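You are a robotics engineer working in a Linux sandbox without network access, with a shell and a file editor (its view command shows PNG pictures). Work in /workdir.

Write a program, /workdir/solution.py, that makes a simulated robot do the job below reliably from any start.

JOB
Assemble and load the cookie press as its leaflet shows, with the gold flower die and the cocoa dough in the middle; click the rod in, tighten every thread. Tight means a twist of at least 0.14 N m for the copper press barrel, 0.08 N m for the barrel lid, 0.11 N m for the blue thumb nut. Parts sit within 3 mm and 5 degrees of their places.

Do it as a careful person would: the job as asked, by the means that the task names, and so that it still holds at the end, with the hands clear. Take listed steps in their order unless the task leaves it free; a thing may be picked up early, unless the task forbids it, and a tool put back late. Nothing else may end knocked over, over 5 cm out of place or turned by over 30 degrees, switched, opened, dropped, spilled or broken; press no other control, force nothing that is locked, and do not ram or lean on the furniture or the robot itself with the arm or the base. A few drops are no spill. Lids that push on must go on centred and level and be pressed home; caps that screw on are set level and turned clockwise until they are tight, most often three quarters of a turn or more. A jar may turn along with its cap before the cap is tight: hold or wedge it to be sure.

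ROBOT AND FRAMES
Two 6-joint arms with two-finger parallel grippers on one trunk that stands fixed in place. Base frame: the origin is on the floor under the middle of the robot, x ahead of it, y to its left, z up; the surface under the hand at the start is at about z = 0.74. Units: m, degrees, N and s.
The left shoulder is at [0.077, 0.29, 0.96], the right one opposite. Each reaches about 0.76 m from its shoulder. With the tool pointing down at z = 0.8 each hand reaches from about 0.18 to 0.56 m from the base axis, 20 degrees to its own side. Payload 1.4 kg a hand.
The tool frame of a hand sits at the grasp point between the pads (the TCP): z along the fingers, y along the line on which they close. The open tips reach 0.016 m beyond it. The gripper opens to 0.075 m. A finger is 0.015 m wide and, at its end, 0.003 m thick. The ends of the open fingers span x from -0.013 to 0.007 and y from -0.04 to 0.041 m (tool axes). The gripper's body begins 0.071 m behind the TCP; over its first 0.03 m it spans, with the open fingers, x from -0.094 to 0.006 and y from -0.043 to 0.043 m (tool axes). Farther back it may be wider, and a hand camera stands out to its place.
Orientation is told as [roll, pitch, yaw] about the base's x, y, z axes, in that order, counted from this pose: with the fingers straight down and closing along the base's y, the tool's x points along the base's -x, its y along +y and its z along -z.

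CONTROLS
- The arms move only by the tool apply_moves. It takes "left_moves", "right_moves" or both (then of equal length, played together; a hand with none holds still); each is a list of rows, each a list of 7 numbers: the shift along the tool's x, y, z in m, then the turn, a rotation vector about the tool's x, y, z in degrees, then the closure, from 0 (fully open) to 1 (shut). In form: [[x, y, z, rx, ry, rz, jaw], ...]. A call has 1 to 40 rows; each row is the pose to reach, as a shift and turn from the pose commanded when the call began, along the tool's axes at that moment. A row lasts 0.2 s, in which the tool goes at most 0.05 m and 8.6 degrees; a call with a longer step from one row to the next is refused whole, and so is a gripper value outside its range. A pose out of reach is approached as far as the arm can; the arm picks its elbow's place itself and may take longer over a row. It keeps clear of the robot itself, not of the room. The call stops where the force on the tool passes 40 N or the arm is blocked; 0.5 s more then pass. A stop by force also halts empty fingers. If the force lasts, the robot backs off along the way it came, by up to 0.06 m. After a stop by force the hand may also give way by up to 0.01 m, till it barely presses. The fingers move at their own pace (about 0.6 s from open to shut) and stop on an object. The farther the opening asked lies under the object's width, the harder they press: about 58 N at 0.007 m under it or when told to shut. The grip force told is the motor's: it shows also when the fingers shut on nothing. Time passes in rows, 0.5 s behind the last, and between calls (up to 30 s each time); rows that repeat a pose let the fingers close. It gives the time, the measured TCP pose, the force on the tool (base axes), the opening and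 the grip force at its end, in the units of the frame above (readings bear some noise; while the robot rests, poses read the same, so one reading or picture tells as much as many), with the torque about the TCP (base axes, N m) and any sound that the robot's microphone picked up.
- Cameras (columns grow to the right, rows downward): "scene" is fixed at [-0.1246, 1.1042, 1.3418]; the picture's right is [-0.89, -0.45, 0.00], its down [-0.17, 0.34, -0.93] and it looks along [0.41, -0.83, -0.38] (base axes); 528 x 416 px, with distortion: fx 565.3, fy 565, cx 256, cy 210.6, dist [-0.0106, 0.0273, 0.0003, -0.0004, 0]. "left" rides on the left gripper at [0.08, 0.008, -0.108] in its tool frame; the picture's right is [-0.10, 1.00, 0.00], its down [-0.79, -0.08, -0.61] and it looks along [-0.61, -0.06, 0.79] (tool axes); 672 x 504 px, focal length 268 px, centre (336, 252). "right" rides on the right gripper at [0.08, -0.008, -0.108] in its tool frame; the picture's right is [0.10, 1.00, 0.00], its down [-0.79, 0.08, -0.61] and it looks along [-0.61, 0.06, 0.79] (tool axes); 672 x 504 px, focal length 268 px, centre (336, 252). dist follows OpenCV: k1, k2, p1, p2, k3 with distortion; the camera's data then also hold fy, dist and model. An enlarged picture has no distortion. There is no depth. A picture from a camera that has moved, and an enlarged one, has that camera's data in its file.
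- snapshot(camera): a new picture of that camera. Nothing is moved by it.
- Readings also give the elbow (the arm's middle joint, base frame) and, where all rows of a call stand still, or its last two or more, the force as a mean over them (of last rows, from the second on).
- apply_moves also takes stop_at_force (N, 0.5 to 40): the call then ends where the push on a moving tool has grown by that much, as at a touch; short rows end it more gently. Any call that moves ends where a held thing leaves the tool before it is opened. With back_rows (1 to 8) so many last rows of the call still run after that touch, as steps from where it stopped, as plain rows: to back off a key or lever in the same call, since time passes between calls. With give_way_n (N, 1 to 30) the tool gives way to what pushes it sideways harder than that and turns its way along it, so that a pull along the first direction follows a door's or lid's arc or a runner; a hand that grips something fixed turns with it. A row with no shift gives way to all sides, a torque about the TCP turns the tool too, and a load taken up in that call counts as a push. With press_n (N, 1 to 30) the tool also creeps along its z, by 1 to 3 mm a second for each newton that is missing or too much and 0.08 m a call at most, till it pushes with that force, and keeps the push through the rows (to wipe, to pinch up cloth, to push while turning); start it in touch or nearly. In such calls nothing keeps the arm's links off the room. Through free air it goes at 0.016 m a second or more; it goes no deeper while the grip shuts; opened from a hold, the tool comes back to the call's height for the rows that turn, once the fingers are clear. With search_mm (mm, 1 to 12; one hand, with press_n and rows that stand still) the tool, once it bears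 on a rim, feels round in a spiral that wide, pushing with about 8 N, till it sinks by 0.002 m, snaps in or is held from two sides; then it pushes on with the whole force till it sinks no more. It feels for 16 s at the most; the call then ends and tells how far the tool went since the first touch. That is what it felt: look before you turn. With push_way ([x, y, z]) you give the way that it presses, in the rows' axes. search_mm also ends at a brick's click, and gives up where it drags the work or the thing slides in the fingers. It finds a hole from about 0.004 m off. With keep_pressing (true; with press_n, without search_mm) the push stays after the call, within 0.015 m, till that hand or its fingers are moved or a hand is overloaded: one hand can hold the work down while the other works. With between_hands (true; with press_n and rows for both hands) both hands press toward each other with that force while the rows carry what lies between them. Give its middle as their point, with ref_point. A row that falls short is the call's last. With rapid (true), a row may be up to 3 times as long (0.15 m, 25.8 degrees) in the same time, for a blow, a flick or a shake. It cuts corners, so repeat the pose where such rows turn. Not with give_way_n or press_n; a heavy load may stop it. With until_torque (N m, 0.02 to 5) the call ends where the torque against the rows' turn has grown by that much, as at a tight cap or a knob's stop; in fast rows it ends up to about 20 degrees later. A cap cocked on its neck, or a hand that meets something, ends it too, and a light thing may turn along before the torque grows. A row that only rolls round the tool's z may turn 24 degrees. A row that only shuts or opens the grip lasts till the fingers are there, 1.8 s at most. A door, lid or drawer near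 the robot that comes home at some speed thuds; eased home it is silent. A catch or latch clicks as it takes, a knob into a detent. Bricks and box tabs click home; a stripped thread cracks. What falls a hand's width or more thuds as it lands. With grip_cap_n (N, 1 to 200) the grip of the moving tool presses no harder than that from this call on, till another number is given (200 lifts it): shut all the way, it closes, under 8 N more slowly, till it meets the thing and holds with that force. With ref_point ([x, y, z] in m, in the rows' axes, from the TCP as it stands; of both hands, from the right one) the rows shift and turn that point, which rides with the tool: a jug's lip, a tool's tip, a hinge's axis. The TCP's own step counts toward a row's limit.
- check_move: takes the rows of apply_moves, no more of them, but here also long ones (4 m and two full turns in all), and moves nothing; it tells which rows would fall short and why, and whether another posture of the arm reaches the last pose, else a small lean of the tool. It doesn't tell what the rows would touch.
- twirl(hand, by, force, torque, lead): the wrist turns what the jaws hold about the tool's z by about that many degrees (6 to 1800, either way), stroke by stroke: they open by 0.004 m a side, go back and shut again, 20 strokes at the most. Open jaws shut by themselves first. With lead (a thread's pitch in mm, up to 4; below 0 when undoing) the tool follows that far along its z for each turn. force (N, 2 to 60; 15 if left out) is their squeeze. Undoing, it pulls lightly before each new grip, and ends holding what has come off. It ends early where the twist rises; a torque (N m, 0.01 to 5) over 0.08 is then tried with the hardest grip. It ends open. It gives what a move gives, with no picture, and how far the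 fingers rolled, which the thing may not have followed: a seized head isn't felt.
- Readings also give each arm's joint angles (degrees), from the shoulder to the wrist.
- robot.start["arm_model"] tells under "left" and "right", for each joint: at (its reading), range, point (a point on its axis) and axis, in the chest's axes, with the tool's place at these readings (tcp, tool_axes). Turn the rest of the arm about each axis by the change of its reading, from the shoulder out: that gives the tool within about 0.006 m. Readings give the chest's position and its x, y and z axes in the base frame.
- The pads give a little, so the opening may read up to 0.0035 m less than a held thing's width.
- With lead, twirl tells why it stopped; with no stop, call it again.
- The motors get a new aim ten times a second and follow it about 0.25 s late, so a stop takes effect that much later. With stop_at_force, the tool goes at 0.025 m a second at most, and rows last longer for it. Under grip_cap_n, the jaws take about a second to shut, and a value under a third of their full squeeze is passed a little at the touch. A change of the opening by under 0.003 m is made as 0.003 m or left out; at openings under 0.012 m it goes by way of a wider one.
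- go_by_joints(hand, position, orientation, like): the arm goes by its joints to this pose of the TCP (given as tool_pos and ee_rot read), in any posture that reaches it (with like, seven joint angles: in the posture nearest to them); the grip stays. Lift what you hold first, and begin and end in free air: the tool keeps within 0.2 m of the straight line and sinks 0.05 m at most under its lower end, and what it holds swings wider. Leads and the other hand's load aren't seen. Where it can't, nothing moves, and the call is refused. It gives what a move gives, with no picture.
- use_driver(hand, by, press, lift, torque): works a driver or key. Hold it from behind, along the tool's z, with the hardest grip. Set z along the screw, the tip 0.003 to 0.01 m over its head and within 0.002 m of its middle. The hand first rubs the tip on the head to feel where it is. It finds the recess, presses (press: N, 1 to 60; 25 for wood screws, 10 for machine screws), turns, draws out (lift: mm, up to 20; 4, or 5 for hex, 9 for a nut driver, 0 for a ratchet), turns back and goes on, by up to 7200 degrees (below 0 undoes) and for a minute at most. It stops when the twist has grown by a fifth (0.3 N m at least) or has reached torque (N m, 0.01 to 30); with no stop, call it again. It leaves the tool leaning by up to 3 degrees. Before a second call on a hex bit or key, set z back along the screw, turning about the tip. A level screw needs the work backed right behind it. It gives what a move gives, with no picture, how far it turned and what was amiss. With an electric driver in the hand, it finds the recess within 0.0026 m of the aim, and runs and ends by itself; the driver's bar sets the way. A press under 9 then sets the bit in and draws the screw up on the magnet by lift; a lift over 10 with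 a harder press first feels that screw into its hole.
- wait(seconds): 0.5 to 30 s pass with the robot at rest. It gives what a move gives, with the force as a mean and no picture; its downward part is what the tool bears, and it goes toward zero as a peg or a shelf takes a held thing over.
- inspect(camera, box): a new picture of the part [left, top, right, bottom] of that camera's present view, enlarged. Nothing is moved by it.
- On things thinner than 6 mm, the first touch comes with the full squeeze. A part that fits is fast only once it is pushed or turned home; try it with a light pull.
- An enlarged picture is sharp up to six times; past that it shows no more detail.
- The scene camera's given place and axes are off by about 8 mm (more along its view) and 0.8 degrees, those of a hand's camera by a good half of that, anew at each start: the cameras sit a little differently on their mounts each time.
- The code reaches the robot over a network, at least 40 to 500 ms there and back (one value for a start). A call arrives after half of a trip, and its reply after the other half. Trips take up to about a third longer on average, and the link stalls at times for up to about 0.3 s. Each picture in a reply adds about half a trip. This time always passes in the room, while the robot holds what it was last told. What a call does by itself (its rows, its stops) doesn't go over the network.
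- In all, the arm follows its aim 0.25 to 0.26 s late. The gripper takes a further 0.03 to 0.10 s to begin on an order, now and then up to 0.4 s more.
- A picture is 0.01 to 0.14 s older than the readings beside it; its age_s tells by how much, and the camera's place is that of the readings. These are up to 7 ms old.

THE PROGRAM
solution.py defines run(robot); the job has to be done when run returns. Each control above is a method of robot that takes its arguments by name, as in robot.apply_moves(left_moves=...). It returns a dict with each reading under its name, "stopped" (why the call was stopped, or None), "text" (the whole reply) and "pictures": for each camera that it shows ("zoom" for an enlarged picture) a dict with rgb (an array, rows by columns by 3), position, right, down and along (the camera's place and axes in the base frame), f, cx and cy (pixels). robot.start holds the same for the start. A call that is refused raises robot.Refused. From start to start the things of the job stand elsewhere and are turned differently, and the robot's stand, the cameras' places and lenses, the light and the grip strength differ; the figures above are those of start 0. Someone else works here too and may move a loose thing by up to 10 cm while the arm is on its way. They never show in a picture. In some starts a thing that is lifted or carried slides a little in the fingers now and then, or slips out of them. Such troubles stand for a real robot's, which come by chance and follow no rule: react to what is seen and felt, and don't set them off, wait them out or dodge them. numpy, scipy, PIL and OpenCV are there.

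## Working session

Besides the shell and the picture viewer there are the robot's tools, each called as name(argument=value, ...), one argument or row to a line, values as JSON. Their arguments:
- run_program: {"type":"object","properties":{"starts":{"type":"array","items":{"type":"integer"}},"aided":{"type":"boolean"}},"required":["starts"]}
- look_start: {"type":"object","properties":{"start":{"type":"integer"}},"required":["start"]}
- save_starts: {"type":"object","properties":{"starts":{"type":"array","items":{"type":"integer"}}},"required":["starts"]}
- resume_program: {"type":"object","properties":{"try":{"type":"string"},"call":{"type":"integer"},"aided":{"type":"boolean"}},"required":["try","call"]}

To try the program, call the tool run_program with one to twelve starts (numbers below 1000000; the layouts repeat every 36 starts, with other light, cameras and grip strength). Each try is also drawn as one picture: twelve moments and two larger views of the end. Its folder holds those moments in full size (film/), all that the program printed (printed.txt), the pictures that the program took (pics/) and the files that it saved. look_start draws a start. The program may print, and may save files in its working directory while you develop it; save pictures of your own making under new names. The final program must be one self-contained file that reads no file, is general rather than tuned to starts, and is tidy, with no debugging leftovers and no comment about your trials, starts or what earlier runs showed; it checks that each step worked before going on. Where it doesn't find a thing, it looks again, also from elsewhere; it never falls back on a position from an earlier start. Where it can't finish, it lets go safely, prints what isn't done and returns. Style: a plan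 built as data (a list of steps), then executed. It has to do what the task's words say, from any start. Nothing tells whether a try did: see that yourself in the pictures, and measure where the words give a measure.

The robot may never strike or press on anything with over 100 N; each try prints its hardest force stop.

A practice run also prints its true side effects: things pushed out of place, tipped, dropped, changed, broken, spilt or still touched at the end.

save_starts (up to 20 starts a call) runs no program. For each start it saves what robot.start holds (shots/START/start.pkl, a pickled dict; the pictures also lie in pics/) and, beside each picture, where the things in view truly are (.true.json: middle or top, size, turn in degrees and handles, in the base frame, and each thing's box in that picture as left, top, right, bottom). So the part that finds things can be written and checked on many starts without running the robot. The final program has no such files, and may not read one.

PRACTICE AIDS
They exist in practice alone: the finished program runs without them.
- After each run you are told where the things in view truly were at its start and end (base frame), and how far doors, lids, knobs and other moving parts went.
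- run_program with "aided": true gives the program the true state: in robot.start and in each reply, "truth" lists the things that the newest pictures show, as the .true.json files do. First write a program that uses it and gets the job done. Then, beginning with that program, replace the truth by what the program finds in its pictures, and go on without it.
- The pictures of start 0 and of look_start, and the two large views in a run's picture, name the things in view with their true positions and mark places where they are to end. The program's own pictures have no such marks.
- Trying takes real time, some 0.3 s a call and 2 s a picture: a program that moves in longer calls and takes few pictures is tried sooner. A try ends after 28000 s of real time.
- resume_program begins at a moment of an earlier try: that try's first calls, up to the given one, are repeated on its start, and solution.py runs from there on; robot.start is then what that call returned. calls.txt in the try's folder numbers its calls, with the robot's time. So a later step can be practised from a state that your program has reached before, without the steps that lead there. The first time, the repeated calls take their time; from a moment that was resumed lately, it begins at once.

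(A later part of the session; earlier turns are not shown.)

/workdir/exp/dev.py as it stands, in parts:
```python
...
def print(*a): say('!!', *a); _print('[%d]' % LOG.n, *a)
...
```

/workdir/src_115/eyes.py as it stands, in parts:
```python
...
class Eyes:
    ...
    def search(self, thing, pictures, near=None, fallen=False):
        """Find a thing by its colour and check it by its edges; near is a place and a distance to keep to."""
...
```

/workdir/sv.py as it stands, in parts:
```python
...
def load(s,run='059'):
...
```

```bash
cd /workdir && cat t131.py exp/r130.py exp/full2.py; sed -n 140,252p src/world.py; cat src/sight.py
```

```text
from dv import *
for run in sys.argv[1:]:
    R='runs/'+run; L=loadlog(R); job=loadstate(R+'/state_16.pkl'); W=job.world; P=picfiles(R,L)
    n15=int([l for l in open(R+'/trace.txt') if 'state 15' in l][0].split(']')[0][1:])
    h=W.named('handle'); T=h.T; out=[]; done=set()
    for n,name,tag,d in L:
        if name=='note' and tag=='find' and n>=n15 and d['name'] in('nut','handle') and d['T'] is not None and d['T'][2,3]>0.92 and d['n'] not in done and abs(d['T'][:2,3]-T[:2,3]).max()<0.01 and d['T'][2,3]<0.955:
            done.add(d['n'])
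            p=loadpic(P[d['n']]); p.T=d['C']; p.hand=[]
            back=inv(p.T); base=pose([*d['T'][:2,3],T[2,3]],T[:3,:3])
            cov=[(NUT,back@d['T'])] if d['name']=='nut' else []
            fits=[locate(p,h.body,back@g,back@pose(g[:3,3]),[.001,.001,.002,.01,.01,.1],cov,1) for g in spun(base,np.arange(-60,21,6))]
            f=max(filter(None,fits),key=lambda f:f.support,default=None)
            if f: out.append('%d:%.1f(%.1f)'%(d['n'],wrap(azimuth((p.T@f.T)[:3,0])-azimuth(T[:3,0]),180),f.support))
    print(run,'handle %.1f rod %.1f'%(azimuth(T[:3,0])%90,azimuth(W.named('rod').T[:3,0])%90),' '.join(out))
def yaws_now(tag):
    LOG.snapshot(camera='scene'); d = {NAMES.get(t['name']): t for t in LOG.truth or []}
    say('   TRUE', tag, *['%s %s z %s t %s' % (n, d[n]['yaw'], d[n]['centre'][2], d[n].get('tilt')) for n in ('foot', 'rod', 'handle', 'nut') if n in d])
_follow = Arm.follow
WATCH = [False]
def follow(self, *a, **kw):
    _follow(self, *a, **kw)
    if WATCH[0]: yaws_now('tq %.2f' % self.torque[2])
Arm.follow = follow
_twist = Hands.twist
def twist(self, arm, thing, grip, angles, push, limit):
    WATCH[0] = angles[0] == 5
    r = _twist(self, arm, thing, grip, angles, push, limit)
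    WATCH[0] = False; yaws_now('after stroke')
    return r
Hands.twist = twist
_tighten = Job.tighten
def tighten(self, *a):
    yaws_now('held'); _tighten(self, *a)
Job.tighten = tighten
def run(robot):
    robot = begin(robot); yaws_now('begin')
    dev_run(robot._r, first=16)
    yaws_now('end')
JOB = [None]
def yaws_now(tag):
    job = JOB[0]; holder = job.world.other(job.worker)
    LOG.snapshot(camera=holder.side if holder.anchored else 'scene'); d = {NAMES.get(t['name']): t for t in LOG.truth or []}
    rel = '%+d' % wrap(d['handle']['yaw'] - d['rod']['yaw'], 90) if 'rod' in d and 'handle' in d else '?'
    say('   TRUE', tag, 'rel', rel, *['%s %s z %s t %s' % (n, d[n]['yaw'], d[n]['centre'][2], d[n].get('tilt')) for n in ('rod', 'handle', 'nut') if n in d])
_follow = Arm.follow
WATCH = [False]
def follow(self, *a, **kw):
    _follow(self, *a, **kw)
    if WATCH[0]: yaws_now('tq %.2f' % self.torque[2])
Arm.follow = follow
_twist = Hands.twist
def twist(self, arm, thing, grip, angles, push, limit):
    WATCH[0] = angles[0] == 5 and thing.name == 'nut'
    if thing.name == 'nut': yaws_now('gripped')
    r = _twist(self, arm, thing, grip, angles, push, limit)
    WATCH[0] = False
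    return r
Hands.twist = twist
_tighten = Job.tighten
def tighten(self, arm, thing, yaws):
    JOB[0] = self
    if thing.name == 'nut': yaws_now('held')
    _tighten(self, arm, thing, yaws)
    if thing.name == 'nut': yaws_now('tight')
Job.tighten = tighten
_hold = Job.hold_rod
def hold_rod(self):
    JOB[0] = self; yaws_now('before hold')
    return _hold(self)
Job.hold_rod = hold_rod
def run(robot):
    dev_run(robot)
    if JOB[0]: yaws_now('end')
        """The first clear joint path from a way up to a way down, else the least tight one, and the room it lacks."""
        ends, best = self.clearance(arm, np.array([ups[0][0], downs[0][0]])), (np.inf, None)
        for a, b in sorted(np.ndindex(len(ups), len(downs)), key=lambda ab: (max(ab), sum(ab))):
            via = np.vstack([ups[a], downs[b][::-1]])
            path = np.vstack([np.linspace(p, n, int(np.abs(n - p).max() / 0.035) + 2)[1:]
                              for p, n in zip(via, via[1:])])
            at = arm.chain.forward(path)[:, :3, 3]
            gone = np.cumsum(np.linalg.norm(np.diff(at, axis=0, prepend=[arm.tool[:3, 3]]), axis=1))
            wanted = np.minimum(np.minimum(ends[0] + 0.15 * gone, ends[1] + 0.15 * (gone[-1] - gone)) - 0.002, 0.022)
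            clear = self.clearance(arm, path)
            if clear.min() > min(*ends, 0.006) - 0.003:
                best = min(best, ((wanted - clear).max(), path), key=first)
            if best[0] <= 0:
                break
        return best

    def travel(self, arm, goal, speed=0.035):
        """Go to a pose by the joints, over or round what is in the way. A pose with no way to it is shunned later."""
        end, room = arm.chain.solve(goal)
        if room < -0.02:
            raise Trouble(f"the {arm.side} arm cannot reach there")
        ups, downs = self.ways_up(arm, arm.q), self.ways_up(arm, end)
        lack, path = self.route(arm, ups, downs)
        if lack > 0.008:
            lack, path = self.route(arm, ups + self.ways_round(arm, arm.q), downs + self.ways_round(arm, end))
        if path is None:
            self.shunned.append(goal)
            raise Trouble(f"the {arm.side} arm has no free way")
        if arm.adrift and self.clearance(arm, arm.q[None])[0] > 0.012:
            arm.regain_aim()
        arm.follow(path, speed if lack < 0.008 else speed / 2)
        arm.expect_free()
        if arm.adrift and self.clearance(arm, end[None])[0] > 0.012:
            arm.regain_aim()
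            arm.follow([end], speed)

    def park(self, arm):
        goal = pose(arm.base + 0.25 * heading(25 * arm.sign) + 0.98 * UP, hand_axes(25 * arm.sign))
        if gap(arm.tool, goal)[0] > 0.03:
            self.travel(arm, goal)

    def covers(self, picture, thing):
        """Solids that may hide a part of the thing, in the camera's frame."""
        back = inv(picture.T)
        pixels = picture.project(apply(back, thing.corners(self.pose_of(thing))))
        found = list(picture.hand)
        for other in self.things:
            if other is not thing and other.T is not None and not (thing.name == "press" and other in self.pressed):
                for shape, T in other.solids(back @ self.pose_of(other)):
                    theirs = picture.project(apply(T, shape.corners))
                    if np.all(theirs.max(0) > pixels.min(0) - 8) and np.all(theirs.min(0) < pixels.max(0) + 8):
                        found.append((shape, T))
        other = self.other(picture.arm)
        return found + [(shape, back @ T) for shape, T in other.hand_solids() + self.shelf.solids()]

    def pose_of(self, thing):
        for arm in self.arms:
            if arm.held is thing:
                thing.T = arm.tool @ thing.grip
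        return thing.T

    def find(self, picture, thing, spread, axes=np.eye(3), guess=None, count=3, only=()):
        """Fit a thing, or only some of its shapes, near where it should be. The fit's T is in the base frame.

        spread tells how far it may be off along and about the axes."""
        guess = self.pose_of(thing) if guess is None else guess
        back = inv(picture.T)
        body = [solid for solid in thing.body if not only or solid[0] in only]
        left_out = [solid for solid in thing.solids(back @ guess) if only and solid[0] not in only]
        covers = self.covers(picture, thing) + left_out
        fit = locate(picture, body, back @ guess, back @ pose(thing.middle(guess), axes), spread, covers, count)
        if fit:
            fit.T = picture.T @ fit.T
        return fit

    def calibrate(self, sightings, pictures):
        """Joint offsets, the arms' stands and the things' places from sightings.

        A sighting is a picture, a thing, and the thing's middle in the camera's frame."""
        things = list({id(thing): thing for _, thing, _ in sightings}.values())
        which = np.array([things.index(thing) for _, thing, _ in sightings])
        side = np.array([self.arms.index(picture.arm) for picture, _, _ in sightings])
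        readings = np.array([picture.reading for picture, _, _ in sightings])
        seen = np.array([point for _, _, point in sightings])
        middles = np.array([thing.middle() for thing in things])
        sizes = np.array([np.ptp(thing.corners(), axis=0).max() for thing in things])[which]
        far = np.linalg.norm(seen, axis=1)
        doubt = np.tile([0.035] * 6 + [0.003] * 3 + [0.006] * 2 + [0.004] * 3, 2)

        def errors(x):
            places = middles + np.c_[x[28:].reshape(-1, 2), np.zeros(len(things))]
            miss = np.zeros(seen.shape)
            for k, arm in enumerate(self.arms):
                offsets, chain, mount = arm.corrected(x[14 * k:14 * k + 14])
                T = chain.forward(readings[side == k] + offsets) @ mount
                ways = places[which[side == k]] - T[:, :3, 3]
                miss[side == k] = np.einsum("nji,nj->ni", T[:, :3, :3], ways) - seen[side == k]
            deep = np.sum(miss * seen, 1) / far
            across = (miss - deep[:, None] * seen / far[:, None]) / (0.0005 + 0.002 * far[:, None])
            return np.r_[across.ravel(), deep / (0.001 + 0.0015 * far ** 2 / sizes)], x[:28] / doubt

        x = np.r_[self.left.errors, self.right.errors, np.zeros(2 * len(things))]
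        for scale in (20, 5, 2, 1.5):
            weights = 1 / np.sqrt(1 + (errors(x)[0] / scale) ** 2)
            x = optimize.least_squares(lambda x: np.concatenate([e * w for e, w in zip(errors(x), (weights, 1))]), x,
                                       x_scale=0.01, max_nfev=8).x
        for arm, found in zip(self.arms, x[:28].reshape(2, 14)):
            arm.errors = found
            arm.offsets, arm.chain, arm.mount = arm.corrected(found)
        for thing, shift in zip(things, x[28:].reshape(-1, 2)):
            thing.T = shifted(thing.T, [*shift, 0])
        for picture in pictures:
            picture.arm.place(picture)


# --- Finding things by their colour -----------------------------------------------------------------------------------

CELL = 0.003
GRID = np.dstack(np.meshgrid(np.arange(0.12, 0.9, CELL), np.arange(-0.42, 0.68, CELL), indexing="ij"))


def over(value, limit, softness=0.06):
    return 0.5 + 0.5 * np.tanh((value - limit) / softness)


def from_above(picture, height):
    """The picture laid on a level plane: colours and weights.

    The colours are the logs of red/green, blue/green and brightness, with those of the table taken off."""
    if height not in picture.maps:
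        points = np.dstack([GRID, np.full(GRID.shape[:2], TABLE + height)])
        seen = apply(inv(picture.T), points)
        pixels = picture.project(seen)
        shown = picture.shows(pixels) & (seen[..., 2] > 0.03) & ~picture.hides(pixels)
        far = np.linalg.norm(seen, axis=-1)
        weight = shown * ((picture.T[2, 3] - TABLE) / far) ** 3 * 0.3 / far
        r, g, b = np.moveaxis(np.log(picture.sample(picture.smooth(), pixels) + 8), -1, 0)
        colour = np.dstack([r - g, b - g, (r + g + b) / 3])
        middle = shown & (np.abs(GRID - [0.43, 0.15]) < [0.17, 0.28]).all(-1)
        colour -= np.median(colour[middle], 0) if middle.sum() > 300 else np.nan
        picture.maps[height] = np.float16(np.nan_to_num(colour)), np.float16(weight * np.isfinite(colour[..., 0]))
    return picture.maps[height]


def colour_map(pictures, height, test):
    """How far each cell passes a colour test, over all the pictures, and how well it was seen."""
    passed = weight = np.float32(0)
    for picture in pictures:
        colour, own = map(np.float32, from_above(picture, height))
        passed, weight = passed + test(*np.moveaxis(colour, -1, 0)) * own, weight + own
    return passed / (weight + 1e-3), weight


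def patches(pictures, look, count, near=None):
    """Level poses (best first) at which a patch of the look's colour and size stands out from what is round it."""
    share, _ = colour_map(pictures, look.height, look.colour)
    length, width = look.size
    half = int((length / 2 + 0.02) / CELL)
    offsets = np.dstack(np.mgrid[-half:half + 1, -half:half + 1]) * CELL
    yaws = np.radians(np.arange(0, 180, 1 / length if length > width else 180))
    scores = []
    for yaw in yaws:
        along, across = np.moveaxis(np.abs(offsets @ rot(yaw * UP)[:2, :2]), -1, 0)
        out = np.hypot(np.maximum(along - (length - width) / 2, 0), across) - width / 2
        inside, rim = out < -0.001, (out > 0.004) & (out < 0.016)
        scores.append(cv2.filter2D(share, -1, (inside / inside.sum() - rim / rim.sum()).astype(np.float32)))
    best, way = np.max(scores, 0), np.argmax(scores, 0)
    if near is not None:
        best[np.linalg.norm(GRID - near[0][:2], axis=-1) > near[1]] = 0
    found = []
    while len(found) < count and best.max() > 0.15:
        at = np.unravel_index(best.argmax(), best.shape)
        found.append((pose([*GRID[at], TABLE], rot(yaws[way[at]] * UP)), best[at]))
        best[np.linalg.norm(GRID - GRID[at], axis=-1) < 0.4 * length + 0.01] = 0
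    return found


class Look:
    """How a thing shows from above: a test of its colour, its size and the height it shows at (mm), the least merit
    with which a patch counts as this thing, the ways it may lie, and those in which it lies only after a fall."""

    def __init__(self, colour, size, height, least, lies=(np.eye(4),), fallen=()):
        self.colour, self.least, self.lies, self.fallen = colour, least, lies, fallen
        self.size, self.height = np.array(size) / 1000, height / 1000


def blue(r, b, light):
    return over(b - r, 0.45)


def wooden(r, b, light):
    return over(r - b, 0.35) * over(-r, -0.36)


def bare(r, b, light):
    return over(-abs(r - b), -0.07, 0.02) * over(light, -0.7)


def lying(radius, length, slope):
    """The two ways in which a round thing lies along x, with its own x down."""
    flat = pose([0, 0, radius], rot([0, math.radians(90 - slope), 0])) @ pose([0, 0, -length / 2])
    return flat, pose(axes=rot(math.pi * UP)) @ flat


TOPPLED = spun(np.eye(4), range(0, 360, 24)) @ lying(0.0195, 0.0294, 0)[0]
LOOKS = {
    "foot": Look(blue, (80, 80), 12, 0.57),
    "lid": Look(blue, (56, 56), 12, 0.57),
    "nut": Look(blue, (27, 27), 12, 0.65),
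    "die holder": Look(lambda r, b, light: over(r - b, 0.12) / 2 + over(r - b, 0.35) / 2, (248, 60), 12, 0.64),
    "die": Look(lambda r, b, light: over(-b - r, 0.3), (47, 47), 25, 0.6),
    "plate": Look(lambda r, b, light: np.clip(0.4 + 2.5 * light + 2 * np.clip(r - b, -0.2, 0.2), -0.5, 1),
                  (164, 164), 10, 0.7),
    "cocoa": Look(lambda r, b, light: over(r, 0.19) * over(-light, 0.22, 0.1), (39, 39), 25, 0.78, fallen=TOPPLED),
    "honey": Look(lambda r, b, light: over(-b, 0.22) * over(light, -0.15, 0.1), (39, 39), 25, 0.7, fallen=TOPPLED),
    "barrel": Look(lambda r, b, light: over(r, 0.33) * over(-b, 0.22), (118, 50), 25, 0.6, lying(0.0252, 0.112, 1.5)),
    "rod holder": Look(wooden, (62, 62), 25, 0.8, spun(np.eye(4), range(0, 90, 10))),
    "handle": Look(lambda r, b, light: over(r, 0.17) * over(-light, 0.05, 0.1), (88, 20), 12, 0.74),
    "piston": Look(lambda r, b, light: np.clip(0.5 + 1.5 * light, -1, 1.5) * over(-abs(r - b), -0.2),
                   (41, 41), 12, 0.62),
}
```

```bash
cd /workdir && ls runs | tail -60 | tr '\n' ' '; echo; ls runs/119_start150 | head -40 | tr '\n' ' '; echo; cat t130.py; grep -n "HANDLE\|NUT\|SQUARE\|STUD" src/shapes.py; python3 - <<'E'
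import pickle,glob
f=glob.glob('shots/*/start.pkl')[0]
s=pickle.load(open(f,'rb'))
print([j['range'] for j in s['arm_model']['left']['joints']] if 'joints' in s['arm_model']['left'] else s['arm_model']['left'])
E
```

```text
111_start116 111_start117 111_start118 111_start119 111_start120 111_start121 111_start122 111_start123 111_start124 111_start125 112_start120 113_start120 114_start106 114_start116 114_start123 114_start126 114_start127 114_start128 114_start129 114_start130 114_start131 114_start132 114_start133 114_start134 115_start135 115_start136 115_start137 115_start138 115_start139 115_start140 115_start141 115_start142 115_start143 115_start144 115_start145 115_start146 116_start147 116_start148 116_start149 116_start150 116_start151 116_start152 116_start153 116_start154 116_start155 116_start156 117_start145 118_start145 119_start106 119_start139 119_start140 119_start143 119_start145 119_start148 119_start150 119_start154 119_start156 119_start157 119_start158 119_start159 
calls.txt film film.png fit_052.jpg fit_055.jpg fit_059.jpg fit_061.jpg fit_070.jpg fit_072.jpg fit_075.jpg fit_081.jpg fit_082.jpg fit_084.jpg fit_085.jpg fit_088.jpg fit_091.jpg fit_095.jpg fit_098.jpg fit_099.jpg fit_1007.jpg fit_101.jpg fit_102.jpg fit_1033.jpg fit_1034.jpg fit_114.jpg fit_116.jpg fit_118.jpg fit_124.jpg fit_126.jpg fit_127.jpg fit_130.jpg fit_133.jpg fit_139.jpg fit_142.jpg fit_143.jpg fit_145.jpg fit_146.jpg fit_149.jpg fit_164.jpg fit_180.jpg 
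from dv import *
for run in sys.argv[1:]:
    L=loadlog('runs/'+run)
    n16=int([l for l in open('runs/'+run+'/trace.txt') if 'state 16' in l][0].split(']')[0][1:])
    S=[(n,d) for n,name,tag,d in L if name=='note' and tag=='send' and n>n16]
    R={n:d for n,name,tag,d in L if name not in('note',) and n>n16}
    tw=[int(l.split(']')[0][1:]) for l in open('runs/'+run+'/trace.txt') if 'twist nut' in l]
    k=[i for i,l in enumerate(l for l in open('runs/'+run+'/trace.txt') if 'twist nut' in l) if 'asked 70' in l]
    a=tw[k[0]-1] if k else tw[-3]
    side=[d['side'] for n,d in S if n==tw[-1]][0]; o='left' if side=='right' else 'right'
    print('==',run,side)
    out=[]
    for n in sorted(R):
        r=R[n]
        if a<n<=tw[-1] and side+'_torque' in r:
            if r[side+'_width']>0.03: 
                if out and out[-1]!='|': out.append('|')
                continue
            out.append('%.0f:%.2f/%.2f(%.1f)'%(r[side+'_ee_rot'][2],r[side+'_torque'][2],r[o+'_torque'][2],r[o+'_width']*1000))
    print(' '.join(out))
34:SQUARE = prism(rectangle(7.07, 7.07), 72, 82, uprights=True, floor=False)
35:STUD = Turned([(0, 82.1), (2.85, 82.1), (2.85, 84.5), (2.85, 92.5), (2, 94), (0, 94)], [4], [2, 3])
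38:HANDLE = prism(rounded(88, 20, 8), 0, 12, [rectangle(9, 9)])
39:NUT = Turned([(0, 0), (11.5, 0), (12.6, 1.5), (12.6, 12.7), (11.5, 14.7), (6, 16.8), (0, 17)],
{'at': [-34.14, 5.04, 0.0, 102.39, 72.54, 90.55, -34.06], 'range': [[-148.0, 173.0], [-88.0, 118.0], [0.0, 0.0], [2.0, 175.0], [-88.0, 88.0], [2.0, 178.0], [-118.0, 118.0]], 'point': [[0.06, 0.3, -0.0409], [0.0766, 0.3112, 0.0], [0.0766, 0.3112, 0.0], [0.0957, 0.3242, 0.263], [0.3041, 0.4655, 0.2469], [0.3368, 0.4877, 0.1729], [0.3039, 0.4658, 0.1376]], 'axis': [[0.0, 0.0, -1.0], [-0.5613, 0.8276, 0.0], [0.0, 0.0, 0.0], [-0.5613, 0.8276, 0.0], [-0.5613, 0.8276, 0.0], [0.8276, 0.5613, 0.0006], [0.0049, -0.0084, 1.0]], 'slides': [False, False, False, False, False, False, False], 'tcp': [0.2593, 0.4669, 0.0068], 'tool_axes': [[-1.0, -0.0014, 0.0049], [-0.0014, 1.0, 0.0084], [-0.0049, 0.0084, -1.0]]}
```

```bash
cd /workdir && cat exp/dev.py | head -150; grep TRUE runs/119_start145/trace.txt | tail -32 | cut -c1-140
```

```text
import pickle, time, base64, zlib, os
np.set_printoptions(precision=2, suppress=True, linewidth=200)
class Logged:
    def __init__(self, robot):
        self._r = robot; self.Refused = robot.Refused; self.start = robot.start
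        self._f = open('log.pkl', 'wb'); self.n = 0; self.t = 0; self.truth = robot.start.get('truth')
        self._put('start', {}, robot.start)
    def _put(self, name, kw, r):
        r = dict(r); r['pictures'] = {k: {a: b for a, b in v.items() if a != 'rgb'} for k, v in (r.get('pictures') or {}).items()}
        pickle.dump((self.n, name, kw, r), self._f); self._f.flush()
    def note(self, tag, data):
        pickle.dump((self.n, 'note', tag, data), self._f); self._f.flush()
    def __getattr__(self, name):
        f = getattr(self._r, name)
        def call(**kw):
            t0 = time.time(); r = f(**kw); r['real'] = time.time() - t0; self.n += 1; self.t = r.get('t', self.t); self._put(name, kw, r); [say('  HEARD', l) for l in r['text'].splitlines() if 'heard' in l]; r['stopped'] and say('  STOPPED', r['stopped']); self.truth = r.get('truth', self.truth); return r
        return call
def say(*a):
    with open('trace.txt', 'a') as f: _print('[%d]' % LOG.n, *a, file=f)
_print = print
def print(*a): say('!!', *a); _print('[%d]' % LOG.n, *a)
NAMES = {'cookie press foot': 'foot', 'flower die': 'die', 'star die': 'other die', 'ribbon die': 'other die', 'honey dough round': 'honey',
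         'cocoa dough round': 'cocoa', 'press piston': 'piston', 'press handle': 'handle', 'copper press barrel': 'barrel', 'piston rod': 'rod',
         'barrel lid': 'lid', 'blue thumb nut': 'nut', 'dough plate': 'plate', 'rod holder': 'rod holder', 'die holder': 'die holder'}
def true_things(truth):
    out = []; had = set()
    for t in truth:
        n = NAMES.get(t['name']); key = (t['name'], tuple(t['centre']))
        if not n or key in had: continue
        had.add(key)
        th = Thing(n); c = np.array(t['centre']); R = rot(UP * math.radians(t['yaw']))
        if n == 'barrel':
            R = R @ rot(UP * math.pi) @ rot([0, math.radians(88.5), 0]); th.T = pose([c[0], c[1], 0.7652] - 0.056 * R[:, 2], R)
        else:
            z = {'die': .76, 'other die': .76, 'honey': .7437, 'cocoa': .7437, 'rod': .748}.get(n, .74)
            th.T = pose([c[0], c[1], z], R @ rot(UP * math.pi / 2) if n == 'die holder' else R)
        out.append(th)
    return out
def tell_truth(*names):
    LOG.snapshot(camera='scene')
    for t in LOG.truth or []:
        if NAMES.get(t['name']) in names: say('   true', NAMES[t['name']], t['centre'], 'yaw', t['yaw'], 'tilt', t.get('tilt'), t.get('foot_top_z'))
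def draw(pic, solids, covers=(), img=None, col=(255, 0, 255)):
    img = pic.rgb.copy() if img is None else img
    o, P, t = visible_edges(pic, solids, covers, spacing=6)
    if len(o):
        for x, y in edge_pixels(pic, [T for _, T in solids], o, P, t)[0]: cv2.circle(img, (int(x * 16), int(y * 16)), 14, col, -1, cv2.LINE_AA, 4)
    return img
_find = World.find
def find(self, picture, thing, spread, *a, **kw):
    guess = kw.get('guess'); guess = self.pose_of(thing) if guess is None else guess
    fit = _find(self, picture, thing, spread, *a, **kw)
    if not hasattr(picture, 'n'): picture.n = LOG.n
    LOG.note('find', dict(n=picture.n, name=thing.name, C=picture.T, guess=guess, T=fit and fit.T, support=fit and fit.support, tool=picture.arm.tool, side=picture.arm.side, width=picture.arm.width, spread=spread))
    if fit and picture.zoom > 1.05 and not (kw.get('only') or len(a) > 3):
        picture.drawn = draw(picture, thing.solids(inv(picture.T) @ fit.T), self.covers(picture, thing), getattr(picture, 'drawn', None), (0, 255, 0) if thing.grip is not None else (255, 0, 255))
        cv2.imwrite('fit_%03d.jpg' % picture.n, picture.drawn[..., ::-1])
        if VERBOSE: say('  find', thing.name, 'sup %.2f seen %.0f' % (fit.support, fit.seen * 1000), 'shift', (thing.middle(fit.T) - thing.middle(guess)) * 1000, 'turn', np.degrees(rotvec(fit.T[:3, :3] @ guess[:3, :3].T)))
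    return fit
World.find = find
VERBOSE = True
class Saver(pickle.Pickler):
    def persistent_id(self, o):
        if isinstance(o, Logged): return ('robot',)
        if isinstance(o, (Turned, Block, Part)) :
            for k, v in globals().items():
                if v is o: return ('global', k)
            for k, v in PARTS.items():
                if v is o: return ('part', k)
        if isinstance(o, Picture): return ('none',)
        if isinstance(o, type) and globals().get(o.__name__) is o and o.__module__ == World.__module__: return ('global', o.__name__)
class Loader(pickle.Unpickler):
    def persistent_load(self, p):
        return LOG if p[0] == 'robot' else None if p[0] == 'none' else PARTS[p[1]] if p[0] == 'part' else globals()[p[1]]
def save_state(job, tag):
    with open('state_%s.pkl' % tag, 'wb') as f: Saver(f, 2).dump((LOG.n, job))
    say('== state', tag, 't %.0f real %.0f s' % (LOG.t, time.time() - T0))
def load_state():
    import io
    n, job = Loader(io.BytesIO(zlib.decompress(base64.b64decode(STATE)))).load(); LOG.n = n
    job.__dict__.setdefault('lost', None); job.world.__dict__.setdefault('shunned', [])
    return job
def begin(robot):
    global LOG, T0
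    LOG = Logged(robot); T0 = time.time()
    return LOG
_send = Arm.send
def send(self, aims, **options):
    before = self.reading, self.aim, self.adrift
    _send(self, aims, **options)
    LOG.note('send', dict(side=self.side, q0=before[0], aim0=before[1], adrift=before[2], aims=aims, q1=self.reading, options=options, force=self.force, torque=self.torque, held=self.held and self.held.name))
Arm.send = send

def traced(cls, name, show):
    f = getattr(cls, name)
    def g(self, *a, **kw):
        r = f(self, *a, **kw)
        say(' ', name, *show(self, r, *a, **kw)); return r
    setattr(cls, name, g)
traced(Hands, 'take', lambda s, r, thing, move: (thing.name, move.arm.side, 'cost %.1f lean %.0f' % (move.cost, tilt(move.start @ move.grasp @ pose(axes=FINGERS_DOWN))), 'w %.1f f %.1f' % (move.arm.width * 1000, move.arm.squeeze),
       'grip err', (inv(thing.grip) @ inv(move.grasp))[:3, 3] * 1000, np.degrees(rotvec((inv(thing.grip) @ inv(move.grasp))[:3, :3]))))
traced(Hands, 'lower', lambda s, r, arm, start, end, step: ('from %.1f to %.1f reached %.1f' % tuple((z - TABLE) * 1000 for z in (start[2, 3], end[2, 3], s.world.pose_of(arm.held)[2, 3])), 'off', (arm.held.T - end)[:2, 3] * 1000, 'tilt %.1f' % tilt(arm.held.T), 'F', arm.force))
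traced(Hands, 'twist', lambda s, r, arm, thing, grip, angles, push, limit: (thing.name, 'asked %.0f screwed %.0f' % (angles[-1], thing.screwed), 'result', r, 'tq', arm.torque, 'F', arm.force, 'w %.1f' % (arm.width * 1000)))
traced(Hands, 'sight', lambda s, r, arm: (arm.held.name, 'shift', r * 1000, 'at', (s.world.pose_of(arm.held) - s.world.pressed[0].T)[:3, 3] * 1000))
traced(Hands, 'feel_rod', lambda s, r, arm, picture: ('pad at %.1f' % (apply(inv(arm.held.grip), PAD)[2] * 1000),))
traced(Job, 'prod', lambda s, r, die: (r,))
traced(Job, 'caught', lambda s, r, arm: (r,))
traced(Job, 'in_place', lambda s, r, thing, arm=None: (thing.name, r, (inv(s.foot.T) @ thing.T)[:3, 3] * 1000, 'tilt %.1f' % tilt(inv(s.foot.T) @ thing.T)))
traced(Planner, 'choose_site', lambda s, r: (r[0].side, s.site, [t.name for t in r[1]]))
traced(Job, 'read_square', lambda s, r, arm, rod: ('yaw %.1f' % (azimuth(rod.T[:3, 0]) % 90),))
traced(Job, 'level', lambda s, r, arm, thing: (thing.name, '%.1f' % (r * 1000), 'tilt %.1f' % tilt(thing.T)))
traced(Arm, 'flick', lambda s, r, bottom: ('bottom %.1f' % ((apply(bottom, PALM_POINT)[2] - TABLE - 0.215) * 1000),))
def dev_run(robot, first=0, last=len(PLAN)):
    import traceback
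    robot = begin(robot)
    job = load_state() if STATE else Job(robot)
    for count, (action, name) in list(enumerate(PLAN))[first:last]:
        try:
            say('== step', count, action, name)
            job.do(action, name)
            save_state(job, '%02d' % (count + 1))
        except (Trouble, robot.Refused):
            say(traceback.format_exc())
            job.give_up()
            print('Not done from', action, name)
            return job
        except Exception:
            print(traceback.format_exc()[-900:])
            return job
    print('done t %.0f real %.0f' % (LOG.t, time.time() - T0))
    return job
[785]    TRUE gripped rel +0 rod -32.0 z 0.907 t 1 handle 148.0 z 0.938 t 1 nut 172.0 z 0.956 t 1
[794]    TRUE gripped rel +1 rod -32.0 z 0.907 t 1 handle 149.0 z 0.938 t 1 nut 48.0 z 0.956 t 1
[803]    TRUE gripped rel +1 rod -32.0 z 0.907 t 1 handle 149.0 z 0.938 t 1 nut -77.0 z 0.956 t 1
[813]    TRUE gripped rel +1 rod -32.0 z 0.907 t 1 handle 149.0 z 0.938 t 1 nut 159.0 z 0.955 t 1
[823]    TRUE gripped rel +0 rod -32.0 z 0.907 t 1 handle 148.0 z 0.938 t 1 nut 35.0 z 0.955 t 1
[833]    TRUE gripped rel +0 rod -32.0 z 0.907 t 1 handle 148.0 z 0.938 t 1 nut -90.0 z 0.954 t 1
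[844]    TRUE gripped rel +1 rod -33.0 z 0.907 t 0 handle 148.0 z 0.938 t 0 nut 146.0 z 0.954 t 1
[855]    TRUE gripped rel +1 rod -34.0 z 0.907 t 0 handle 147.0 z 0.938 t 0 nut 21.0 z 0.954 t 0
[867]    TRUE gripped rel +1 rod -34.0 z 0.906 t 0 handle 147.0 z 0.938 t 0 nut -104.0 z 0.953 t 0
[877]    TRUE gripped rel +1 rod -36.0 z 0.907 t 1 handle 145.0 z 0.938 t 1 nut 132.0 z 0.953 t 1
[886]    TRUE gripped rel +1 rod -36.0 z 0.907 t 1 handle 145.0 z 0.938 t 1 nut 7.0 z 0.953 t 1
[896]    TRUE gripped rel +1 rod -37.0 z 0.907 t 1 handle 144.0 z 0.938 t 1 nut -117.0 z 0.952 t 1
[898]    TRUE tq 0.01 rel +1 rod -37.0 z 0.907 t 1 handle 144.0 z 0.938 t 1 nut -121.0 z 0.952 t 1
[900]    TRUE tq 0.02 rel +1 rod -37.0 z 0.907 t 1 handle 144.0 z 0.938 t 1 nut -126.0 z 0.952 t 1
[902]    TRUE tq 0.06 rel +1 rod -37.0 z 0.906 t 1 handle 144.0 z 0.938 t 1 nut -131.0 z 0.952 t 1
[904]    TRUE tq 0.05 rel +1 rod -37.0 z 0.906 t 1 handle 144.0 z 0.938 t 1 nut -136.0 z 0.952 t 1
[906]    TRUE tq 0.05 rel +1 rod -37.0 z 0.906 t 1 handle 144.0 z 0.938 t 1 nut -141.0 z 0.952 t 1
[908]    TRUE tq 0.07 rel +1 rod -37.0 z 0.906 t 1 handle 144.0 z 0.938 t 1 nut -146.0 z 0.952 t 1
[910]    TRUE tq 0.11 rel +1 rod -37.0 z 0.906 t 1 handle 144.0 z 0.938 t 1 nut -151.0 z 0.952 t 1
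[912]    TRUE tq 0.17 rel +1 rod -40.0 z 0.906 t 1 handle 141.0 z 0.937 t 1 nut -156.0 z 0.952 t 1
[914]    TRUE tq 0.20 rel +1 rod -44.0 z 0.907 t 1 handle 137.0 z 0.938 t 1 nut -160.0 z 0.952 t 1
[916]    TRUE tq 0.16 rel +1 rod -47.0 z 0.906 t 1 handle 134.0 z 0.938 t 1 nut -165.0 z 0.952 t 1
[918]    TRUE tq 0.16 rel +1 rod -51.0 z 0.907 t 1 handle 130.0 z 0.938 t 1 nut -170.0 z 0.952 t 1
[920]    TRUE tq 0.14 rel +1 rod -56.0 z 0.906 t 1 handle 125.0 z 0.938 t 1 nut -175.0 z 0.952 t 1
[922]    TRUE tq 0.20 rel +0 rod -59.0 z 0.906 t 1 handle 121.0 z 0.938 t 1 nut -180.0 z 0.952 t 1
[924]    TRUE tq 0.28 rel +1 rod -60.0 z 0.906 t 1 handle 121.0 z 0.937 t 1 nut 176.0 z 0.952 t 1
[934]    TRUE gripped rel +1 rod -60.0 z 0.907 t 1 handle 121.0 z 0.938 t 1 nut 175.0 z 0.952 t 1
[936]    TRUE tq 0.25 rel +1 rod -61.0 z 0.907 t 0 handle 120.0 z 0.938 t 0 nut 172.0 z 0.952 t 0
[938]    TRUE tq 0.30 rel +1 rod -63.0 z 0.907 t 1 handle 118.0 z 0.938 t 1 nut 168.0 z 0.952 t 1
[941]    TRUE tq -0.02 rel +1 rod -63.0 z 0.907 t 1 handle 118.0 z 0.938 t 1 nut 168.0 z 0.952 t 1
[944]    TRUE tight rel +1 rod -63.0 z 0.907 t 1 handle 118.0 z 0.938 t 1 nut 168.0 z 0.952 t 1
[953]    TRUE end rel +1 rod -53.0 z 0.906 t 0 handle 128.0 z 0.937 t 0 nut 177.0 z 0.952 t 0
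```

```bash
cd /workdir && for r in 114_start106 115_start145; do python3 t130.py $r; python3 t131.py $r | cut -c1-700; grep -i "handle\|rod" runs/$r/printed.txt | head; done; ls runs/116_start156 | grep -v fit_ | head; grep -c . runs/116_start156/calls.txt; for r in 150 154; do grep TRUE runs/119_start$r/trace.txt | head -4 | cut -c1-130; done
```

```text
== 114_start106 left
23:0.02/0.01(8.7) | 72:0.02/-0.02(8.7) 67:0.08/-0.05(8.7) 63:0.08/0.03(8.7) 57:0.07/-0.03(8.7) 52:0.03/0.00(8.7) 48:0.06/-0.04(8.7) 43:0.14/-0.07(8.7) 38:0.07/-0.04(8.7) 32:0.10/-0.02(8.7) 27:0.08/-0.02(8.7) 22:0.04/-0.05(8.7) 18:0.07/-0.05(8.7) 13:0.05/-0.03(8.7) 8:0.06/-0.03(8.7) 3:0.11/-0.01(8.7) 3:0.06/0.00(8.7) | 72:0.01/0.04(8.7) 68:0.09/-0.01(8.7) 62:0.07/-0.03(8.7) 58:0.05/-0.03(8.7) 53:0.05/-0.05(8.7) 48:0.07/-0.06(8.7) 44:0.12/-0.08(8.7) 39:0.21/-0.14(8.7) 34:0.27/-0.17(8.7) 34:0.26/-0.20(8.7) 35:-0.05/-0.01(8.7)
114_start106 handle 58.4 rod 57.3 785:-0.0(0.9) 813:-0.1(0.9) 824:-1.1(0.9) 826:-1.1(0.6) 835:-0.5(0.5) 843:-0.3(0.4) 851:-0.5(0.4) 859:-0.6(0.4) 867:-5.1(0.4) 875:-4.8(0.5) 884:-4.8(0.6) 893:-5.2(0.6) 902:-5.1(0.6) 911:-5.4(0.7) 921:-5.4(0.7) 930:-5.8(0.7) 940:-5.9(0.7) 949:-6.2(0.7) 958:-6.0(0.8) 967:-6.1(0.9) 988:-29.3(0.6) 1009:-4.7(0.9)
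== 115_start145 left
-32:0.00/0.02(8.7) | 64:0.00/0.04(8.7) 60:0.03/0.03(8.7) 55:0.04/-0.08(8.7) 50:0.05/-0.01(8.7) 45:0.07/-0.03(8.7) 40:0.06/-0.04(8.7) 35:0.06/-0.05(9.0) 30:0.04/-0.02(8.7) 25:0.07/0.03(8.7) 20:0.04/-0.01(8.7) 15:0.04/0.01(8.7) 10:0.04/-0.02(8.7) 6:0.07/-0.05(8.7) 1:0.15/-0.06(8.7) -4:0.20/-0.12(8.7) -4:0.04/-0.03(8.7) | 65:-0.04/-0.04(8.7) 61:0.15/-0.13(8.7) 56:0.20/-0.17(8.7) 51:0.27/-0.18(8.7) 51:0.22/-0.19(8.7) 47:0.29/-0.26(8.7) 46:0.30/-0.21(8.7) 47:-0.02/-0.06(8.7)
115_start145 handle 60.2 rod 59.9 671:-0.0(0.9) 703:0.1(0.9) 717:0.1(1.0) 720:0.1(0.9) 729:-0.1(0.9) 739:-0.2(0.9) 747:-0.3(0.9) 755:-0.4(0.8) 763:-0.5(0.8) 772:-0.3(0.9) 781:-0.6(0.9) 790:-0.8(0.9) 800:-0.8(0.8) 809:-1.0(0.8) 818:-1.2(0.8) 828:-1.3(0.8) 837:-1.4(0.6) 846:-2.1(0.7) 856:-1.5(0.7) 865:-1.7(0.6) 874:-1.1(0.5) 895:-19.1(0.6) 914:-15.1(0.8)
calls.txt
film
film.png
pics
printed.txt
solution.py
907
[735]    TRUE before hold rel +0 rod -62.0 z 0.906 t 0 handle 28.0 z 0.938 t 0 nut -103.0 z 0.958 t 0
[749]    TRUE held rel -6 rod -64.0 z 0.906 t 0 handle 20.0 z 0.938 t 0 nut -105.0 z 0.958 t 0
[756]    TRUE gripped rel -6 rod -64.0 z 0.906 t 0 handle 20.0 z 0.938 t 0 nut -105.0 z 0.958 t 0
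[765]    TRUE gripped rel -6 rod -64.0 z 0.906 t 0 handle 20.0 z 0.938 t 0 nut 171.0 z 0.958 t 0
[753]    TRUE before hold rel -1 rod -57.0 z 0.906 t 0 handle 122.0 z 0.938 t 0 nut -85.0 z 0.958 t 0
[767]    TRUE held rel +2 rod -57.0 z 0.907 t 1 handle 125.0 z 0.938 t 1 nut -85.0 z 0.958 t 1
[772]    TRUE gripped rel +2 rod -57.0 z 0.907 t 1 handle 125.0 z 0.938 t 1 nut -85.0 z 0.958 t 1
[782]    TRUE gripped rel +2 rod -57.0 z 0.906 t 0 handle 125.0 z 0.938 t 0 nut 131.0 z 0.958 t 0
```

```bash
cd /workdir && python3 - <<'E'
import glob,re
for f in sorted(glob.glob('runs/119_*/trace.txt')):
    h0=None; out=[]
    for l in open(f):
        if 'TRUE' not in l: continue
        m=re.search(r'handle (-?[\d.]+)',l)
        if not m: continue
        h=float(m.group(1))
        if 'TRUE held' in l: h0=h
        m=re.search(r'tq (-?[\d.]+) rel (\S+)',l)
        if m: out.append('%s:%.0f'%(m.group(1)[1:] if m.group(1)[0]=='0' else m.group(1),(h-h0+90)%180-90))
    print(f[9:17],' '.join(out))
E
cat t134.py; python3 t134.py 119_start145 119_start106 114_start106 115_start145
```

```text
start106 .03:-2 .06:-2 .07:-2 .06:-3 .12:-3 .13:-3 .20:-8 .21:-11 .21:-15 .27:-18 .01:-18
start139 .03:1 .01:1 .03:1 .01:1 .13:1 .24:1 .19:-3 .19:-8 .16:-13 .21:-18 .22:-22 .18:-27 .18:-33 .25:-34 .25:-34 .29:-35 .00:-35
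start140 .06:-3 .06:-3 .04:-3 .04:-3 .07:-3 .14:-3 .21:-5 .14:-6 .24:-8 .21:-11 .21:-16 .16:-22 .22:-26 .23:-28 .19:-28 .20:-28 .29:-28 .04:-28
start143 .04:2 .07:2 .05:2 .07:2 .13:2 .16:1 .13:-4 .13:-8 .13:-14 .16:-19 .20:-23 .15:-28 .16:-33 .15:-38 .22:-40 .26:-40 .28:-41 .05:-41
start145 .01:-6 .02:-6 .06:-6 .05:-6 .05:-6 .07:-6 .11:-6 .17:-9 .20:-13 .16:-16 .16:-20 .14:-25 .20:-29 .28:-29 .25:-30 .30:-32 -0.02:-32
start148 .07:3 .07:3 .06:3 .07:2 .13:1 .21:1 .19:-2 .16:-7 .14:-13 .21:-17 .22:-22 .21:-27 .17:-32 .17:-37 .25:-40 .20:-43 .27:-43 .05:-43
start150 .03:-1 .07:-1 .08:-1 .02:-1 .07:-1 .06:-2 .15:-2 .18:-3 .19:-5 .22:-8 .23:-10 .22:-14 .21:-19 .19:-24 .21:-28 .27:-31 .19:-31 .20:-31 .33:-31 .10:-31
start154 .00:0 .07:0 .05:0 .08:-1 .12:-1 .17:-1 .19:-5 .18:-9 .23:-9 .34:-10 .01:-10
start156 .05:3 .07:3 .08:3 .16:3 .21:3 .20:0 .25:-5 .21:-9 .23:-15 .27:-19 .25:-24 .22:-29 .20:-34 .23:-39 .23:-40 .32:-41 -0.01:-41
start157 .09:0 .05:0 .05:0 .12:0 .12:0 .27:-1 .27:-4 .25:-9 .13:-14 .21:-19 .20:-24 .27:-28 .21:-33 .14:-39 .22:-42 .25:-43 .30:-43 .02:-43
start158 .08:-7 .02:-6 .05:-6 .03:-6 .04:-6 .13:-7 .17:-7 .23:-11 .19:-14 .20:-19 .18:-22 .27:-23 .32:-23 .00:-23
start159 .06:-1 .04:-1 .05:-1 .04:-2 .14:-2 .14:-4 .15:-9 .19:-13 .15:-15 .20:-17 .21:-20 .15:-25 .18:-27 .21:-27 .18:-28 .19:-29 .26:-30 .31:-30 .02:-30
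from dv import *
for run in sys.argv[1:]:
    R='runs/'+run; L=loadlog(R); job=loadstate(R+'/state_16.pkl'); W=job.world; holder=W.other(job.worker)
    n16=int([l for l in open(R+'/trace.txt') if 'state 16' in l][0].split(']')[0][1:])
    h=azimuth(W.named('handle').T[:3,0]); foot=job.foot.T; out=[]
    for n,name,tag,d in L:
        if n<=n16 or name!='note': continue
        if tag=='find' and d['name']=='foot' and d['side']==holder.side and d['T'] is not None: foot=d['T']
        if tag=='send' and d['side']==holder.side:
            T=holder.chain.forward(d['q1']+holder.offsets); rel=apply(inv(T),foot[:3,3]+0.158*UP)*1000
            out.append('%d:%s%s'%(n,rel.round(1),'G' if d['options'] else ''))
            if 'grip_cap_n' in d['options']: break
    print(run,'askew %.0f lean %.0f xz %.1f'%(wrap(h-azimuth(T[:3,2])+90,180),tilt(T@pose(axes=FINGERS_DOWN)),T[2,0]),' '.join(out[-5:]))
119_start145 askew -0 lean 85 xz -1.0 710:[ 0.6 -1.3  6.4] 711:[-2.7  0.3  7. ] 712:[-2.   0.4  7.2] 713:[-2.3  0.8  7.3] 714:[-2.3  0.6  7.3]G
119_start106 askew 0 lean 86 xz -1.0 813:[ 0.9 -1.2 30.4] 815:[-1.6  1.2  6. ] 816:[-1.3  0.9  6.2] 817:[-1.6  0.6  6.1] 818:[-1.9  0.5  5.9]G
114_start106 askew -2 lean 86 xz -1.0 815:[-7.3 -0.9 67.7] 817:[ 0.1 -0.  28.7] 819:[-0.9  0.8  5.7] 820:[-0.1  1.4  5.9] 821:[-0.2  0.8  5.7]G
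115_start145 askew 0 lean 86 xz -1.0 708:[ 4.5  1.4 30.8] 710:[ 1.1 -1.   7.5] 711:[1.3 0.1 7.8] 712:[ 1.4 -0.4  7.8] 713:[1.4 0.1 7.8]G
```

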